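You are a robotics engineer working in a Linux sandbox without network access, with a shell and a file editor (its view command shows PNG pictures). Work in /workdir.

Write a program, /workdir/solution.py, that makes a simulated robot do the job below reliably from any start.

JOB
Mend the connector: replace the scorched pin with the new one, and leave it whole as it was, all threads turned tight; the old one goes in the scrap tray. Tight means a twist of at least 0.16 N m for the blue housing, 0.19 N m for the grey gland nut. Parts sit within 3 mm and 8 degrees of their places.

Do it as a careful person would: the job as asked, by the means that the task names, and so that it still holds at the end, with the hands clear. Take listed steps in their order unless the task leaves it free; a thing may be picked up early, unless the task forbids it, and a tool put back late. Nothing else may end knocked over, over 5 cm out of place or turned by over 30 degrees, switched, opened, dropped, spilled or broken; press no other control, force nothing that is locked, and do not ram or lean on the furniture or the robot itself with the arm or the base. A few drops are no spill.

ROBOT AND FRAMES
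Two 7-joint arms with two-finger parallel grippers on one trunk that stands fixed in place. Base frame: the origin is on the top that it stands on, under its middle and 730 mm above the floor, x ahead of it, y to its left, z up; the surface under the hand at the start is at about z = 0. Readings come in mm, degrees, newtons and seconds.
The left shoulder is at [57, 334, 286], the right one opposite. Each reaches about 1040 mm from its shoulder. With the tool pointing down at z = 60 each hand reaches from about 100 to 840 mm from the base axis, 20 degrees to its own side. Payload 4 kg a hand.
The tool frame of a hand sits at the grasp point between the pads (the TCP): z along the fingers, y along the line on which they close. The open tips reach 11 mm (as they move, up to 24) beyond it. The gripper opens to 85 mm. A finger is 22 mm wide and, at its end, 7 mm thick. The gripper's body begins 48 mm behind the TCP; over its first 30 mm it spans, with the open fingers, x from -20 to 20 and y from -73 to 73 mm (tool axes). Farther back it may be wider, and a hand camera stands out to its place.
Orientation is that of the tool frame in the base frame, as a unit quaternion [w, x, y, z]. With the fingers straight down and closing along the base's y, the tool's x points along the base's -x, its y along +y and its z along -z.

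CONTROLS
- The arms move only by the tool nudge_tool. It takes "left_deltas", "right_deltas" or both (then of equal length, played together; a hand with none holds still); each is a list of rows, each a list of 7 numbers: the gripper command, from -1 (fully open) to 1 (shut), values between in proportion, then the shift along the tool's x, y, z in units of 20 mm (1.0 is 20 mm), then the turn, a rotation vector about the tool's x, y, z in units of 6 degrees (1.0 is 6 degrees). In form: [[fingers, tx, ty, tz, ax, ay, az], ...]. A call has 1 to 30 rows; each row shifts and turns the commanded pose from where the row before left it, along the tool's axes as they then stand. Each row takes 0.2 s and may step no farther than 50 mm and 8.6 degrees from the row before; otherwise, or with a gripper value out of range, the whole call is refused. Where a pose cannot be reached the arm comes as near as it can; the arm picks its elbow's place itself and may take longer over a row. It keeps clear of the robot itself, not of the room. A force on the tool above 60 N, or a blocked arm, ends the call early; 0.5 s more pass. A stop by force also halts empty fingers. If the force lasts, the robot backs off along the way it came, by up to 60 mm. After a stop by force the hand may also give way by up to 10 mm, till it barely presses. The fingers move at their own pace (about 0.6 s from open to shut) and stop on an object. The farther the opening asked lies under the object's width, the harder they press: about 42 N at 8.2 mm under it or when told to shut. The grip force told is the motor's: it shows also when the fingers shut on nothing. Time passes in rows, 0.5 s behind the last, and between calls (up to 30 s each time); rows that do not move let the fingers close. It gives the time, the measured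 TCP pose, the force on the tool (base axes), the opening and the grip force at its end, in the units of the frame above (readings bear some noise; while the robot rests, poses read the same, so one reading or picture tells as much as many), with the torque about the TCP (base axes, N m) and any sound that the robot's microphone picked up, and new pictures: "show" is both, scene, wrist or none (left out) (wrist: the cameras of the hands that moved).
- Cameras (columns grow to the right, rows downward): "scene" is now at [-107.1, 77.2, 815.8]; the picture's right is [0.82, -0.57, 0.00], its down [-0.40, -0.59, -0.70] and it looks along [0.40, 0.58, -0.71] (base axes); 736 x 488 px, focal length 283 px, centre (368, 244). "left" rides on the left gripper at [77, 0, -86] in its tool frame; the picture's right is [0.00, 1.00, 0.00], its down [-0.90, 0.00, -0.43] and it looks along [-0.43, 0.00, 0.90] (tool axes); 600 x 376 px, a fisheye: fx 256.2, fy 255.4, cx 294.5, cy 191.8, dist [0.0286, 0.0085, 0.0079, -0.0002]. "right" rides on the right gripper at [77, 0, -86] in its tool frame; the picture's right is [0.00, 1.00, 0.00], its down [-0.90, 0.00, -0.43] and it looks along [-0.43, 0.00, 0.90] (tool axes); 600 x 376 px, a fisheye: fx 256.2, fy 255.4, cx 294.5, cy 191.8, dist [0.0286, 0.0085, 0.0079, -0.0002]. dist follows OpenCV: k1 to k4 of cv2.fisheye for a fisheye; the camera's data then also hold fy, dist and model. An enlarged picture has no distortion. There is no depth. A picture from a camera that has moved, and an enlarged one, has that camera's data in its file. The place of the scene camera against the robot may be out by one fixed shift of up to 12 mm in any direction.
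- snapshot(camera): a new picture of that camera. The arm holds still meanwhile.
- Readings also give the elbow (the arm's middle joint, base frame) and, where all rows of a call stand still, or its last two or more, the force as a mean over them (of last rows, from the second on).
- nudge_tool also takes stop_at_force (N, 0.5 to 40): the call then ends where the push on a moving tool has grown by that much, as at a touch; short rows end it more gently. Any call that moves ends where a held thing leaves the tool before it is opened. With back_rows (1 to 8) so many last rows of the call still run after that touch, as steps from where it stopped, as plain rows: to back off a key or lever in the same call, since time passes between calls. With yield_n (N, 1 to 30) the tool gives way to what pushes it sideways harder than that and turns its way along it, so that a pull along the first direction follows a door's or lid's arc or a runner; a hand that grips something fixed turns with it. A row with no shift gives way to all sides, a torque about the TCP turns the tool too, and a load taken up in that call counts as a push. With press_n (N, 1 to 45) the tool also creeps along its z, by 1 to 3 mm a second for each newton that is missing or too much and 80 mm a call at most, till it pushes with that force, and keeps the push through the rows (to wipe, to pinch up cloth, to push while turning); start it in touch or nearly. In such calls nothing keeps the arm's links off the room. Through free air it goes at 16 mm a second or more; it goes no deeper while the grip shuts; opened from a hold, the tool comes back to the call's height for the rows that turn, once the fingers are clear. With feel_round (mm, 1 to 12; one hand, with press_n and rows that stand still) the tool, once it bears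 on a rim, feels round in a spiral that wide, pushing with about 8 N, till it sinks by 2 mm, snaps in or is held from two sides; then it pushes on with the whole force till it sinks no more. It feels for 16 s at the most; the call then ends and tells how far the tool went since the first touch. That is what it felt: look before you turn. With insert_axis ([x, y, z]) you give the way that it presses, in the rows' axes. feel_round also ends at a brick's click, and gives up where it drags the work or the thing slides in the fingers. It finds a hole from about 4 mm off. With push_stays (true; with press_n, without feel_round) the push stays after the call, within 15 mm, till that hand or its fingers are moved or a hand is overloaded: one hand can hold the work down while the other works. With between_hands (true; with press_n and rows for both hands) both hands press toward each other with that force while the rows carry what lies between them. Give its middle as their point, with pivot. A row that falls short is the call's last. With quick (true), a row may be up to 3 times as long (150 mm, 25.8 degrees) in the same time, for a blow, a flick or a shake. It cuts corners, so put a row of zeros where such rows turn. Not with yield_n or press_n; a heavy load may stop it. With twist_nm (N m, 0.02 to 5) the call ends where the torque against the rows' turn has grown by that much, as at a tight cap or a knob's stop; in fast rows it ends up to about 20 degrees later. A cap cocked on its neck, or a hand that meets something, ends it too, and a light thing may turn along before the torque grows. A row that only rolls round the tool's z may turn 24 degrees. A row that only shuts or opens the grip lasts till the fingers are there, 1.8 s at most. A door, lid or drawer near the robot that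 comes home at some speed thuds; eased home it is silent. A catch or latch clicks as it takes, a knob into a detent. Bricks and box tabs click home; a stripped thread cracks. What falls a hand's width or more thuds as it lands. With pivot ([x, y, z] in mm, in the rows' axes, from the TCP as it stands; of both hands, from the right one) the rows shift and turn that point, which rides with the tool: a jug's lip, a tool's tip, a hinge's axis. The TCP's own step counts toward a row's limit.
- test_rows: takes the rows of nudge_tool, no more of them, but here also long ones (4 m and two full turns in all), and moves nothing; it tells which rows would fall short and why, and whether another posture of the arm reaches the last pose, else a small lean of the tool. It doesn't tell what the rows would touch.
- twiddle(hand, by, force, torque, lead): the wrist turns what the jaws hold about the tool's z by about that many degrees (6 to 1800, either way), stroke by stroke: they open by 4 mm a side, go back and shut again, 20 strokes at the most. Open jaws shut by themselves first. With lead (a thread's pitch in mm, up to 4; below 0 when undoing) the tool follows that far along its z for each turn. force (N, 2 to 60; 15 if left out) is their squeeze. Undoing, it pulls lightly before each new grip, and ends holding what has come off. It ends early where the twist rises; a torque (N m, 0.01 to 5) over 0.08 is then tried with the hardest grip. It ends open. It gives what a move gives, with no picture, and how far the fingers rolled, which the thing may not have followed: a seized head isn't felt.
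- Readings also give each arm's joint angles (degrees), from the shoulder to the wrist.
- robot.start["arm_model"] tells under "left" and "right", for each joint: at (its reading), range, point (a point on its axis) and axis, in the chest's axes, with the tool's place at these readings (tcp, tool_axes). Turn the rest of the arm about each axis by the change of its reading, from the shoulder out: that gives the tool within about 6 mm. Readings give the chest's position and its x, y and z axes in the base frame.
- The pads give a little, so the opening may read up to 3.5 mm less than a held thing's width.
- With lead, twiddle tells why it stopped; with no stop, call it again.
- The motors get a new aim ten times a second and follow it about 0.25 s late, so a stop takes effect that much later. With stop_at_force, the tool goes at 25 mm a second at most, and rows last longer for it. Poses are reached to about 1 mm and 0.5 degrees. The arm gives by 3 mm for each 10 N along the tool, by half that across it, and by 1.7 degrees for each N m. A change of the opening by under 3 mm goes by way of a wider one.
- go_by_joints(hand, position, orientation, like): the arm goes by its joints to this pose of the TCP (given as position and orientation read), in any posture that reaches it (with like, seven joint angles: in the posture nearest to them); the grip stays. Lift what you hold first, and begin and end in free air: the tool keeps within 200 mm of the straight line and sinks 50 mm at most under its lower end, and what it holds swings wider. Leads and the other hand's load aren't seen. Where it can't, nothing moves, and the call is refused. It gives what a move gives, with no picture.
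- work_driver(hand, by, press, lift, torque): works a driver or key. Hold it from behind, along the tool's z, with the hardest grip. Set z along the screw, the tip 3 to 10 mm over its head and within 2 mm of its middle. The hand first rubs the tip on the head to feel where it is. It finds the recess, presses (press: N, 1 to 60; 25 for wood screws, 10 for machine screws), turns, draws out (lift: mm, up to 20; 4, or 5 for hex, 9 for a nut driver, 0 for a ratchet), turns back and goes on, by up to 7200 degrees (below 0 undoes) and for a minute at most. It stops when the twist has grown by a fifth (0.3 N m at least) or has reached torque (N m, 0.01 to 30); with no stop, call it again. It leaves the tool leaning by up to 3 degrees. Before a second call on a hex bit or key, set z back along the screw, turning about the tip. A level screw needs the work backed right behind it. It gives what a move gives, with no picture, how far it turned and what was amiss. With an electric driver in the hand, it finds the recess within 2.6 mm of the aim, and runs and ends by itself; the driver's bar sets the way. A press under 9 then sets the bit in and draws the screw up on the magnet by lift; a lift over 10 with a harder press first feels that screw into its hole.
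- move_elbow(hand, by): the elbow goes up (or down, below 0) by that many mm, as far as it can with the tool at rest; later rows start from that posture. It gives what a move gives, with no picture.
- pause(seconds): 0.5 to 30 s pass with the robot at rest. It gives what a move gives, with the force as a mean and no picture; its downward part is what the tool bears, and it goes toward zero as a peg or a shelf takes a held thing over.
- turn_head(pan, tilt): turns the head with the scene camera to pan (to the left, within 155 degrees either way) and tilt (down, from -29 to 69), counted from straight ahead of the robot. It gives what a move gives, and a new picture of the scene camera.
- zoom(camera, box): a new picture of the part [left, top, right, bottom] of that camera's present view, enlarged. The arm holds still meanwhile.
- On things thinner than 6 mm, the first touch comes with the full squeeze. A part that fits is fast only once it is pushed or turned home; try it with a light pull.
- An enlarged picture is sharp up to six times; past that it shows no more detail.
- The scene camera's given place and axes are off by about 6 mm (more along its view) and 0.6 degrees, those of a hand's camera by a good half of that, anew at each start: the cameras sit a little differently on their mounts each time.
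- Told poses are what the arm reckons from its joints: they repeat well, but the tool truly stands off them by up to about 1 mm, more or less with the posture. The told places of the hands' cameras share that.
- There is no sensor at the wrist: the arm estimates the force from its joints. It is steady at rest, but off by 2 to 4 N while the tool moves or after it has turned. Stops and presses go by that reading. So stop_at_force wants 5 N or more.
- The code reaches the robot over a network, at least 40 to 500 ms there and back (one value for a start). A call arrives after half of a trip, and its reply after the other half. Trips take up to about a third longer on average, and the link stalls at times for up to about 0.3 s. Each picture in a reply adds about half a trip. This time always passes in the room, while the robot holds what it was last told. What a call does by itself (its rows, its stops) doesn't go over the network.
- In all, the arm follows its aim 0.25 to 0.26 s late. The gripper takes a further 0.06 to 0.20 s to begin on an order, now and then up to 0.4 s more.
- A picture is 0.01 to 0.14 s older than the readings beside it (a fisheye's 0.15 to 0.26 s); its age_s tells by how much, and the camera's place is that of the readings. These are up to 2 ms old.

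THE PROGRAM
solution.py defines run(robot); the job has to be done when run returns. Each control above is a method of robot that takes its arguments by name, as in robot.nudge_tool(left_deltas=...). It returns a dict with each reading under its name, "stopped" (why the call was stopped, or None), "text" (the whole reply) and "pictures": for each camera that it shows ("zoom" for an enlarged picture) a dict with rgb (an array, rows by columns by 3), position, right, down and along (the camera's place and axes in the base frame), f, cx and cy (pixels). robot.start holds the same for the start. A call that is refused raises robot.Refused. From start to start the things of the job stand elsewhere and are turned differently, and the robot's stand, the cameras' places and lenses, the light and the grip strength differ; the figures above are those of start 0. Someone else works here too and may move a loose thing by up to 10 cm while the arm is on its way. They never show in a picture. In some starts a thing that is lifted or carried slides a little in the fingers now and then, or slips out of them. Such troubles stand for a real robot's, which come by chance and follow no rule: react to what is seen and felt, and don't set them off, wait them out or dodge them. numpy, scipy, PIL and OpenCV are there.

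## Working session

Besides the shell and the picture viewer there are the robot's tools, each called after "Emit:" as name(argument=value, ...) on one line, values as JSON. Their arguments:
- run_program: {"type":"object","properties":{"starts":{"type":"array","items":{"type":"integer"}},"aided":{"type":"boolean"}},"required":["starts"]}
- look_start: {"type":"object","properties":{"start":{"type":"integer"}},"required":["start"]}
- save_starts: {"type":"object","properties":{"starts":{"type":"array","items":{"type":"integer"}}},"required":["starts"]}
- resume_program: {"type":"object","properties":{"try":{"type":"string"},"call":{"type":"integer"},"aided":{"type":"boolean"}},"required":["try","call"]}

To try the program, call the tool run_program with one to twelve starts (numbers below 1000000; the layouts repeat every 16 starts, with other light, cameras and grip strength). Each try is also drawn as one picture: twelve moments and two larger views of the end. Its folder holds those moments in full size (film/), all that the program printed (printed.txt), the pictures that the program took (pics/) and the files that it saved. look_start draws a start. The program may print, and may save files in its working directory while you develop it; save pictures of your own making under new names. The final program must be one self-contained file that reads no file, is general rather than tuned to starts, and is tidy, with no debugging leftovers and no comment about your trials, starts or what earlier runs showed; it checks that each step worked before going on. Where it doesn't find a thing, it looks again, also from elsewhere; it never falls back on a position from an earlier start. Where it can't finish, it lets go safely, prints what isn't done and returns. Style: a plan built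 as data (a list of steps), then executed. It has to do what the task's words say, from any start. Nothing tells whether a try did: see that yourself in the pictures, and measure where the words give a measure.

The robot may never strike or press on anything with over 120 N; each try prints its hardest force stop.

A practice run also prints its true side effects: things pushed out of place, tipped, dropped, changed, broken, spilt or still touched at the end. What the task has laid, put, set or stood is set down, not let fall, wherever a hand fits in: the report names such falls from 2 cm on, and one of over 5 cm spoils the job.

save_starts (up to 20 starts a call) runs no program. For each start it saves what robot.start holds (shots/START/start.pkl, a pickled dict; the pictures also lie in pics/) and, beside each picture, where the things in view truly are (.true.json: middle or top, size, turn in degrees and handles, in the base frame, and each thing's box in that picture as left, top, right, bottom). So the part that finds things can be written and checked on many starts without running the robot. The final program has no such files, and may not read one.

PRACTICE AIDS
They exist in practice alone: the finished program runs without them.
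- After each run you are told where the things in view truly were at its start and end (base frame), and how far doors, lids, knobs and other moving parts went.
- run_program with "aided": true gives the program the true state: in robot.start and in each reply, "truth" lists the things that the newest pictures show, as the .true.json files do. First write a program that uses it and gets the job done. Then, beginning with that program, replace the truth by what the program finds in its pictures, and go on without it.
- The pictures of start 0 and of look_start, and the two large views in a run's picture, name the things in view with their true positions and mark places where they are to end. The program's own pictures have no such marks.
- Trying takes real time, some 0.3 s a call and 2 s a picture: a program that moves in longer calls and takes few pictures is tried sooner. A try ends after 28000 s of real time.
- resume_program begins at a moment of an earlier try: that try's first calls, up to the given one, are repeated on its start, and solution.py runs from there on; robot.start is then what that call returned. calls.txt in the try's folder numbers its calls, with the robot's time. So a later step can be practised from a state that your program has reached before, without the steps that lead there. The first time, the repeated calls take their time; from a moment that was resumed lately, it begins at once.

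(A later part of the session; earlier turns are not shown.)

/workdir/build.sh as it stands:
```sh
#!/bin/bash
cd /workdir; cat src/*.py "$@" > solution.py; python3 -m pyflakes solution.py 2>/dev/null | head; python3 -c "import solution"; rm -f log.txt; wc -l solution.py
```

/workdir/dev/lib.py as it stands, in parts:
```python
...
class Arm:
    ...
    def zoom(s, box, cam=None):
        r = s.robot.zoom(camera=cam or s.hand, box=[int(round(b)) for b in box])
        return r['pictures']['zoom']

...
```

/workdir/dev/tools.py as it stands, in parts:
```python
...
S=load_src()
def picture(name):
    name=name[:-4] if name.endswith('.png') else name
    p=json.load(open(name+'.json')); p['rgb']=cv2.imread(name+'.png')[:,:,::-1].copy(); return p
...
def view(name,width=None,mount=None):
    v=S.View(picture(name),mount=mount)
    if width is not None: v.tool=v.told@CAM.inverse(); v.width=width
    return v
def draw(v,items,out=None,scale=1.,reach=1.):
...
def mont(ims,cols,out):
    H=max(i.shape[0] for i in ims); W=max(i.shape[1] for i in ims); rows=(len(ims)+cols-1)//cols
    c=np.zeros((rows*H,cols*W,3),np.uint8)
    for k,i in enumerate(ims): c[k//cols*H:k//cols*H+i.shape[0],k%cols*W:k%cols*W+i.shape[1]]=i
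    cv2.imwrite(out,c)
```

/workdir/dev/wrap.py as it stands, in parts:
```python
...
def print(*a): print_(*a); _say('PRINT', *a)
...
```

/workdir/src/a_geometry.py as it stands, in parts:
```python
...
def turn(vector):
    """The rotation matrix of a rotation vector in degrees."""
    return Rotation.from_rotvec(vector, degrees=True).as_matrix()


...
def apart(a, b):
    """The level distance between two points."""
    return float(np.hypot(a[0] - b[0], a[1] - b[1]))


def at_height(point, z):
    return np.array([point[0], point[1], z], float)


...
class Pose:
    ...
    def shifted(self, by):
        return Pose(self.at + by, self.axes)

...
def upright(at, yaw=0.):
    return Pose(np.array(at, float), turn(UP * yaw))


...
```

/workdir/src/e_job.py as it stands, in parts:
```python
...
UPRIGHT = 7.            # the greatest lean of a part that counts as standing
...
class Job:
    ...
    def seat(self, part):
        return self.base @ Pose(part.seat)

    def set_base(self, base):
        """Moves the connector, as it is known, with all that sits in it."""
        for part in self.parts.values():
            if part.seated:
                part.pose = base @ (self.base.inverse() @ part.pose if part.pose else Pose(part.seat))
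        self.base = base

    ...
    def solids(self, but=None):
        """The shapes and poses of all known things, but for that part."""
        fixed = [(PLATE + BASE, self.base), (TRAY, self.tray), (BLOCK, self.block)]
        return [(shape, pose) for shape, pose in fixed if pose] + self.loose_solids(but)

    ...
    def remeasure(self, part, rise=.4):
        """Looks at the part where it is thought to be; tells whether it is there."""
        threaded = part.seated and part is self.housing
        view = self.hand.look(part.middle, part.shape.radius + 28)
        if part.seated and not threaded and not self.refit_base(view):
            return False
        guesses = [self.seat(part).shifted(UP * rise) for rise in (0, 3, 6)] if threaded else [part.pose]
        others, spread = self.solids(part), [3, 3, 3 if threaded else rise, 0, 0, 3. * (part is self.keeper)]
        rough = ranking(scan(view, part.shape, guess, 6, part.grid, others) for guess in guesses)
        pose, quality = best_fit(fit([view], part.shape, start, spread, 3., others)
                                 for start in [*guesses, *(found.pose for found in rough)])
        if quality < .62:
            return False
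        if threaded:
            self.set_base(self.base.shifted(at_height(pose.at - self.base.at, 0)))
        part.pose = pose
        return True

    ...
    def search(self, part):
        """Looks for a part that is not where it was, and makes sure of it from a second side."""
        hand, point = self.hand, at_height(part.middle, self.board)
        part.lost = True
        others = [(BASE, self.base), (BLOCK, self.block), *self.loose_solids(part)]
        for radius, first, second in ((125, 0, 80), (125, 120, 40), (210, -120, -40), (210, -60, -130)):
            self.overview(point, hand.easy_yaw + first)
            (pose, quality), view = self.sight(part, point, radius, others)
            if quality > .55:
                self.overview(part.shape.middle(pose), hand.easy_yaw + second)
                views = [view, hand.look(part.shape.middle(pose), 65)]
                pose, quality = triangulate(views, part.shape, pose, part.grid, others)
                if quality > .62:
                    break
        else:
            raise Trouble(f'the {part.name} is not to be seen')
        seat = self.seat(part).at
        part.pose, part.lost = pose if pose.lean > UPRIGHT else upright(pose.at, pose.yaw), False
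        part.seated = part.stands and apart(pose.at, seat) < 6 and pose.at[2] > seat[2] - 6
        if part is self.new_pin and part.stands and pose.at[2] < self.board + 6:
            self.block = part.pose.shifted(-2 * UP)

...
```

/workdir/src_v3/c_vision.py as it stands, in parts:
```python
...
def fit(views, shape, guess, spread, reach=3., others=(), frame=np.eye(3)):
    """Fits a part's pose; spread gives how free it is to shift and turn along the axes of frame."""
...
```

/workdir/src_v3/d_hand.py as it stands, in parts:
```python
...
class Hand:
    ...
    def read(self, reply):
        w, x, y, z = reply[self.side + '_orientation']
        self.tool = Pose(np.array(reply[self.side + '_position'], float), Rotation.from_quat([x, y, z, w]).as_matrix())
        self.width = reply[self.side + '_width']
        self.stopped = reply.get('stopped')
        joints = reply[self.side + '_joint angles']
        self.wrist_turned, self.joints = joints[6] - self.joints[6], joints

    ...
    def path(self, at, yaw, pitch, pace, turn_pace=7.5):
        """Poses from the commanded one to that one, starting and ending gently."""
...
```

```bash
cd /workdir && cat dev/tools.py | head -60; grep -n -B3 "fit LINER x2 q=0.67" runs/025_start20/log.txt | cut -c1-200; grep -n -B3 "fit LINER" runs/033_start0/log.txt | head -8 | cut -c1-200;  ls runs/033_start0/pics | sed -n 40,90p | tr '\n' ' '
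```

```text
import sys, json, glob, os, cv2, numpy as np
sys.path.insert(0,'/workdir')
def load_src(files=None):
    g={'__name__':'sol'}
    import types
    m=types.ModuleType('sol'); sys.modules['sol']=m
    src=''.join(open(f).read() for f in (files or sorted(glob.glob('/workdir/src/*.py')))); src=src.replace("- lopsided)","- lopsided*globals().get('LOP',1))")
    exec(compile(src,'sol','exec'),m.__dict__)
    return m
S=load_src()
def picture(name):
    name=name[:-4] if name.endswith('.png') else name
    p=json.load(open(name+'.json')); p['rgb']=cv2.imread(name+'.png')[:,:,::-1].copy(); return p
CAM=S.Pose(np.array([77.,0,-86]),np.array([[0,1,0],[-.9,0,-.43],[-.43,0,.9]]).T)
u,_,vt=np.linalg.svd(CAM.axes); CAM.axes=u@vt
def view(name,width=None,mount=None):
    v=S.View(picture(name),mount=mount)
    if width is not None: v.tool=v.told@CAM.inverse(); v.width=width
    return v
def draw(v,items,out=None,scale=1.,reach=1.):
    im=cv2.resize(np.ascontiguousarray(v.picture['rgb'][:,:,::-1]),None,fx=scale,fy=scale,interpolation=cv2.INTER_CUBIC)
    for it in items:
        sh,po=it[:2]; ot=it[2] if len(it)>2 else ()
        P,A,g,w=v.edges(sh,po,reach,ot)
        for p,gg,ww in zip(v.project(P),g,w):
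            c=(0,255,0) if abs(gg)<.4 and ww>.5 else ((0,255,255) if ww>.5 else (255,0,255))
            cv2.circle(im,tuple(int(x) for x in (p+.5)*scale*16-8),16,c,-1,cv2.LINE_AA,4)
    if out: cv2.imwrite(out,im)
    return im
def mont(ims,cols,out):
    H=max(i.shape[0] for i in ims); W=max(i.shape[1] for i in ims); rows=(len(ims)+cols-1)//cols
    c=np.zeros((rows*H,cols*W,3),np.uint8)
    for k,i in enumerate(ims): c[k//cols*H:k//cols*H+i.shape[0],k%cols*W:k%cols*W+i.shape[1]]=i
    cv2.imwrite(out,c)
84-#60 fingers<hover<grasp<take<park t=132 p=[399.6, 618.6, 158.8] yaw=-131 pit=0.0 f=[1.0, 1.0, -3.0] w=62.3 j=[-51, 28, -16, -17] 
85-#61 look<remeasure<hover<grasp<take<park zoom 
86-      fit BASE x1 q=0.90 at=[398.6, 618.6, 10.1] yaw=49.1 lean=0.0 hand=[0.3, -1.4, 148.9]
87:      fit LINER x2 q=0.88 at=[398.3, 618.4, 83.2] yaw=49.1 lean=0.0 hand=[-0.0, -1.6, 75.9]
--
100-#72 look<sight<search<park zoom 
101-   SUSPECTS LINER 8 [397.0, 617.0, 106.0] L0 w0 | [399.0, 621.0, 118.0] L0 w0 | [399.0, 624.0, 130.0] L0 w0 | [404.0, 624.0, 142.0] L0 w0 0s
102-#73 look<sight<search<park zoom 
074_zoom.png 078_zoom.json 078_zoom.png 091_zoom.json 091_zoom.png 092_zoom.json 092_zoom.png 095_zoom.json 095_zoom.png 099_zoom.json 099_zoom.png 102_zoom.json 102_zoom.png 103_zoom.json 103_zoom.png 106_zoom.json 106_zoom.png 107_zoom.json 107_zoom.png 110_zoom.json 110_zoom.png 111_zoom.json 111_zoom.png 113_zoom.json 113_zoom.png 114_zoom.json 114_zoom.png 117_zoom.json 117_zoom.png 120_zoom.json 120_zoom.png 123_zoom.json 123_zoom.png 124_zoom.json 124_zoom.png 127_zoom.json 127_zoom.png 128_zoom.json 128_zoom.png 131_zoom.json 131_zoom.png 132_zoom.json 132_zoom.png 134_zoom.json 134_zoom.png 135_zoom.json 135_zoom.png 137_zoom.json 137_zoom.png 141_zoom.json 141_zoom.png 
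```

```bash
cd /workdir && grep -n "fit LINER" runs/025_start20/log.txt | head -3 | cut -c1-200; grep -n CAL runs/033_start0/log.txt runs/025_start20/log.txt; grep -n "zoom" runs/033_start0/calls.txt | sed -n 12,20p | cut -c1-150; grep -B3 "fit LINER" runs/025_start20/log.txt | head -4 | cut -c1-200;  ls runs/025_start20/pics | grep zoom.png | sed -n 8,16p | tr '\n' ' '; ls runs/033_start0/pics | grep zoom.png | sed -n 8,20p | tr '\n' ' '
```

```text
102:      fit LINER x1 q=0.67 at=[399.9, 547.0, 82.3] yaw=37.4 lean=0.0 hand=[-2.0, -0.3, 76.0]
113:      fit LINER x1 q=0.93 at=[400.2, 546.3, 118.1] yaw=37.4 lean=0.7 hand=[-0.8, -0.4, 29.7]
116:      fit LINER x1 q=0.90 at=[515.6, 574.1, 118.5] yaw=52.2 lean=0.8 hand=[-0.9, -0.4, 29.8]
runs/033_start0/log.txt:23:   CAL [-6.09, -2.54, 4.47] [0.03, -0.19, 0.01] [398.81, 618.83, 66.14] 0.97
runs/025_start20/log.txt:26:   CAL [-1.17, -0.37, -5.62] [-0.05, -0.04, -0.0] [400.04, 547.53, 65.51] 0.99
57:57 127.3 s zoom
61:61 132.6 s zoom
72:72 152.1 s zoom
73:73 152.3 s zoom
75:75 156.1 s zoom
78:78 161.6 s zoom
81:81 166.2 s zoom
82:82 167.2 s zoom
84:84 172.4 s zoom
#66 look<remeasure<hover<grasp<take<park zoom 
      fit BASE x1 q=0.91 at=[399.9, 547.1, 9.5] yaw=37.4 lean=0.0 hand=[-2.1, 0.1, 148.9]
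      scan LINER x1 s=0.97 at=[400.2, 547.4, 82.5]
      fit LINER x1 q=0.67 at=[399.9, 547.0, 82.3] yaw=37.4 lean=0.0 hand=[-2.0, -0.3, 76.0]
031_zoom.png 068_zoom.png 070_zoom.png 076_zoom.png 079_zoom.png 084_zoom.png 091_zoom.png 093_zoom.png 098_zoom.png 031_zoom.png 061_zoom.png 063_zoom.png 070_zoom.png 074_zoom.png 078_zoom.png 091_zoom.png 092_zoom.png 095_zoom.png 099_zoom.png 102_zoom.png 103_zoom.png 106_zoom.png 
```

```bash
cd /workdir && python3 - <<'E'
import sys; sys.path.insert(0,'dev')
from tools import *
import re
def mount(a,b): return S.Pose(np.array(a),S.turn(b))
ims=[]
for name,m,at in (('runs/025_start20/pics/068_zoom',mount([-1.17,-.37,-5.62],[-.05,-.04,0]),[399.9,547,82.3]),):
    v=view(name,62,m); po=S.upright(at)
    ims+= [cv2.resize(v.picture['rgb'][...,::-1].copy(),(600,600)), draw(v,[(S.LINER,po)],reach=.7)]
m=mount([-6.09,-2.54,4.47],[.03,-.19,.01])
import glob
for f in sorted(glob.glob('runs/033_start0/pics/*zoom.png'))[8:20]:
    v=view(f,62,m); r=S.fit([v],S.LINER,S.upright([397.1,618,83.8]),[3,3,.4,0,0,0]); print(f,v.tool.at.round(),round(r.quality,2))
    if abs(v.tool.at[2]-159.7)<1 and r.quality<.7 and len(ims)<4: ims+=[v.picture['rgb'][...,::-1].copy(),draw(v,[(S.LINER,r.pose)],reach=.7)]
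mont(ims,2,'tmp/v.png')
E
```

```text
runs/033_start0/pics/061_zoom.png [399. 618. 198.] 0.44
runs/033_start0/pics/063_zoom.png [516. 717. 197.] 0.26
runs/033_start0/pics/070_zoom.png [517. 718.  65.] 0.0
runs/033_start0/pics/074_zoom.png [516. 718. 128.] 0.0
runs/033_start0/pics/078_zoom.png [399. 618. 159.] 0.88
runs/033_start0/pics/091_zoom.png [398. 618. 224.] 0.71
runs/033_start0/pics/092_zoom.png [398. 618. 224.] 0.69
runs/033_start0/pics/095_zoom.png [396. 617. 224.] 0.71
runs/033_start0/pics/099_zoom.png [397. 617. 160.] 0.59
runs/033_start0/pics/102_zoom.png [397. 617. 219.] 0.71
runs/033_start0/pics/103_zoom.png [397. 617. 219.] 0.68
runs/033_start0/pics/106_zoom.png [399. 618. 219.] 0.6
```

View /workdir/tmp/v.png

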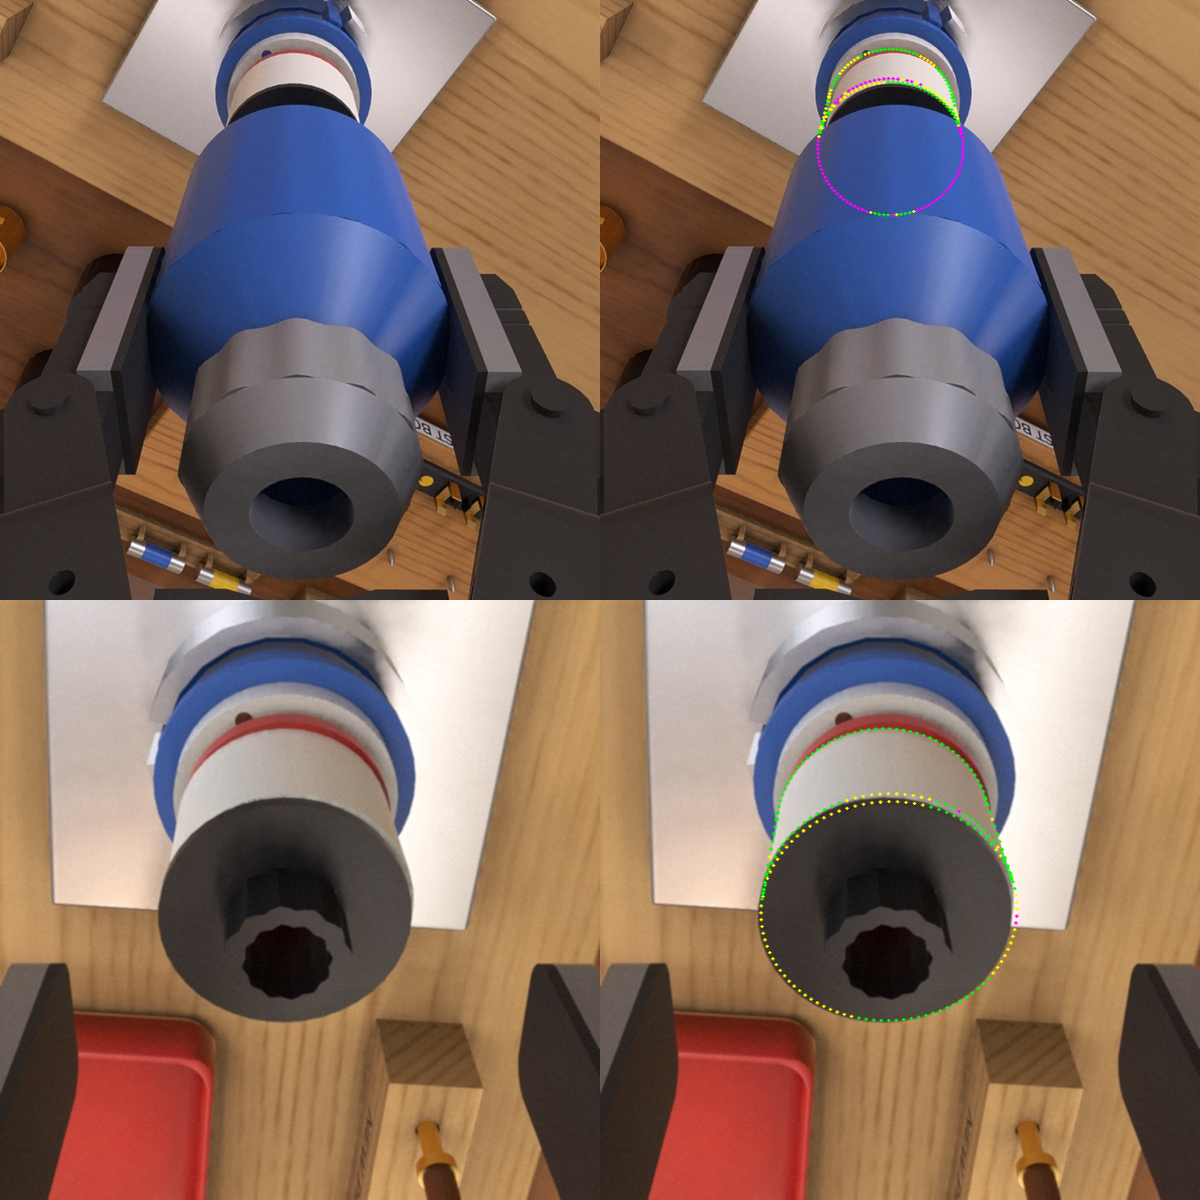

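```bash
cd /workdir && python3 - <<'E'
import sys; sys.path.insert(0,'dev')
from tools import *
import glob
def mount(a,b): return S.Pose(np.array(a),S.turn(b))
for run,m,at in (('025_start20',mount([-1.17,-.37,-5.62],[-.05,-.04,0]),[399.9,547,82.5]),('033_start0',mount([-6.09,-2.54,4.47],[.03,-.19,.01]),[397.1,618,83.1])):
  for f in sorted(glob.glob(f'runs/{run}/pics/*zoom.png'))[8:40]:
    v=view(f,62,m)
    if abs(v.tool.at[2]-159.3)>1.5 or S.apart(v.tool.at,at)>10: continue
    out=[]
    for t in (0,1,2,3):
        r=S.fit([v],S.LINER,S.upright(at),[3,3,.4,t,t,0]); out.append((round(r.quality,2),r.pose.at.round(1).tolist(),round(r.pose.lean,1)))
    print(f[-14:],*out)
E
```

```text
s/084_zoom.png (0.67, [399.9, 547.0, 82.3], 0.0) (0.66, [399.9, 547.0, 82.3], 0.0) (0.61, [399.9, 547.0, 82.4], 0.3) (0.67, [399.7, 546.9, 82.0], 2.0)
s/078_zoom.png (0.89, [398.3, 618.4, 83.1], 0.0) (0.89, [398.4, 618.5, 83.1], 0.3) (0.89, [398.4, 618.5, 83.1], 0.3) (0.89, [398.4, 618.5, 83.1], 0.3)
s/099_zoom.png (0.55, [397.1, 617.7, 83.1], 0.0) (0.84, [397.1, 617.7, 83.2], 1.6) (0.85, [397.2, 617.7, 83.2], 1.8) (0.86, [397.2, 617.7, 83.2], 1.8)
s/120_zoom.png (0.55, [396.7, 617.4, 83.1], 0.0) (0.81, [396.8, 617.4, 83.2], 1.6) (0.79, [396.8, 617.5, 83.2], 1.8) (0.79, [396.9, 617.5, 83.2], 1.8)
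s/141_zoom.png (0.56, [396.8, 617.6, 83.1], 0.0) (0.84, [396.8, 617.6, 83.2], 1.6) (0.82, [396.9, 617.6, 83.2], 1.8) (0.82, [396.9, 617.6, 83.2], 1.8)
```

```bash
cd /workdir && python3 - <<'E'
import sys; sys.path.insert(0,'dev')
from tools import *
def mount(a,b): return S.Pose(np.array(a),S.turn(b))
v=view('runs/025_start20/pics/084_zoom',62,mount([-1.17,-.37,-5.62],[-.05,-.04,0]))
r=S.fit([v],S.LINER,S.upright([399.9,547,82.5]),[3,3,.4,1,1,0])
mont([v.picture['rgb'][...,::-1].copy(),draw(v,[(S.LINER,r.pose)],reach=.7)],2,'tmp/v.png')
E
```

```text
(no output)
```

View /workdir/tmp/v.png

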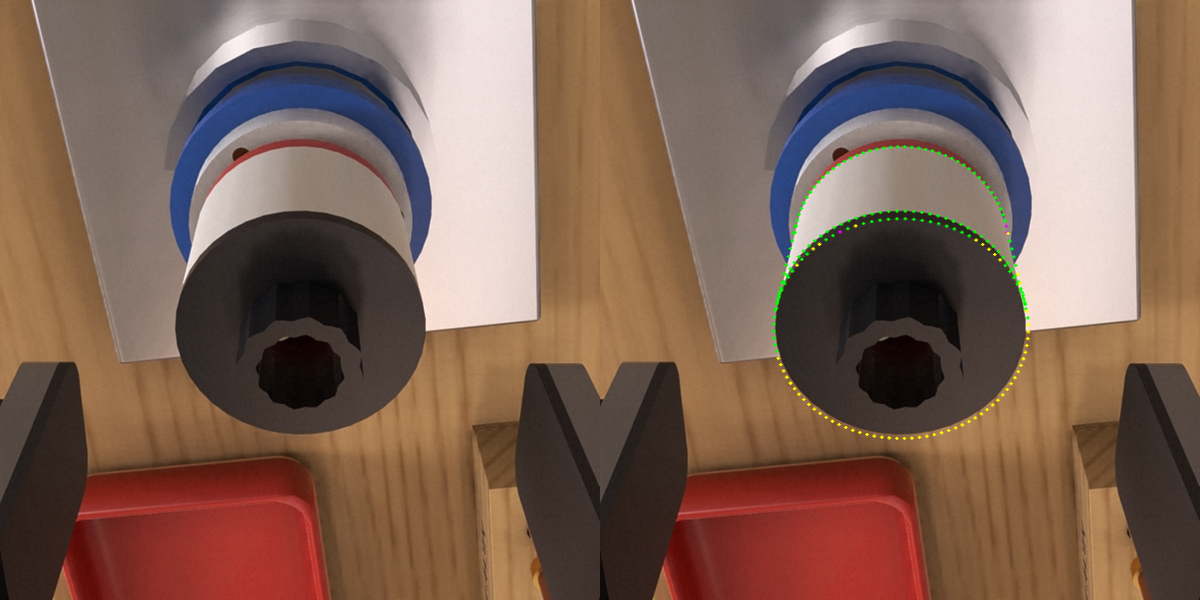

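```bash
cd /workdir && python3 - <<'E'
p='src/e_job.py'; s=open(p).read()
def rep(old,new):
    global s
    assert s.count(old)==1,(s.count(old),old)
    s=s.replace(old,new)
rep('''        others, spread = self.solids(part), [3, 3, 3 if threaded else rise, 0, 0, 3. * (part is self.keeper)]
''','''        play = 1.5 * (part is self.liner)
        others, spread = self.solids(part), [3, 3, 3 if threaded else rise, play, play, 3. * (part is self.keeper)]
''')
rep('''        if quality < .62:
            return False
        if threaded:
            self.set_base(self.base.shifted(at_height(pose.at - self.base.at, 0)))
        part.pose = pose
''','''        if quality < (.62 if part.is_pin else .52):
            return False
        if threaded:
            self.set_base(self.base.shifted(at_height(pose.at - self.base.at, 0)))
        part.pose = upright(pose.at, pose.yaw)
''')
rep('''        seat = self.seat(part).at
        part.pose, part.lost = pose if pose.lean > UPRIGHT else upright(pose.at, pose.yaw), False
''','''        seat, yaw = self.seat(part).at, (pose if part is self.keeper else part.pose).yaw
        part.pose, part.lost = pose if pose.lean > UPRIGHT else upright(pose.at, yaw), False
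''')
open(p,'w').write(s)
E
./build.sh dev/wrap.py
```

```text
1569 solution.py
```

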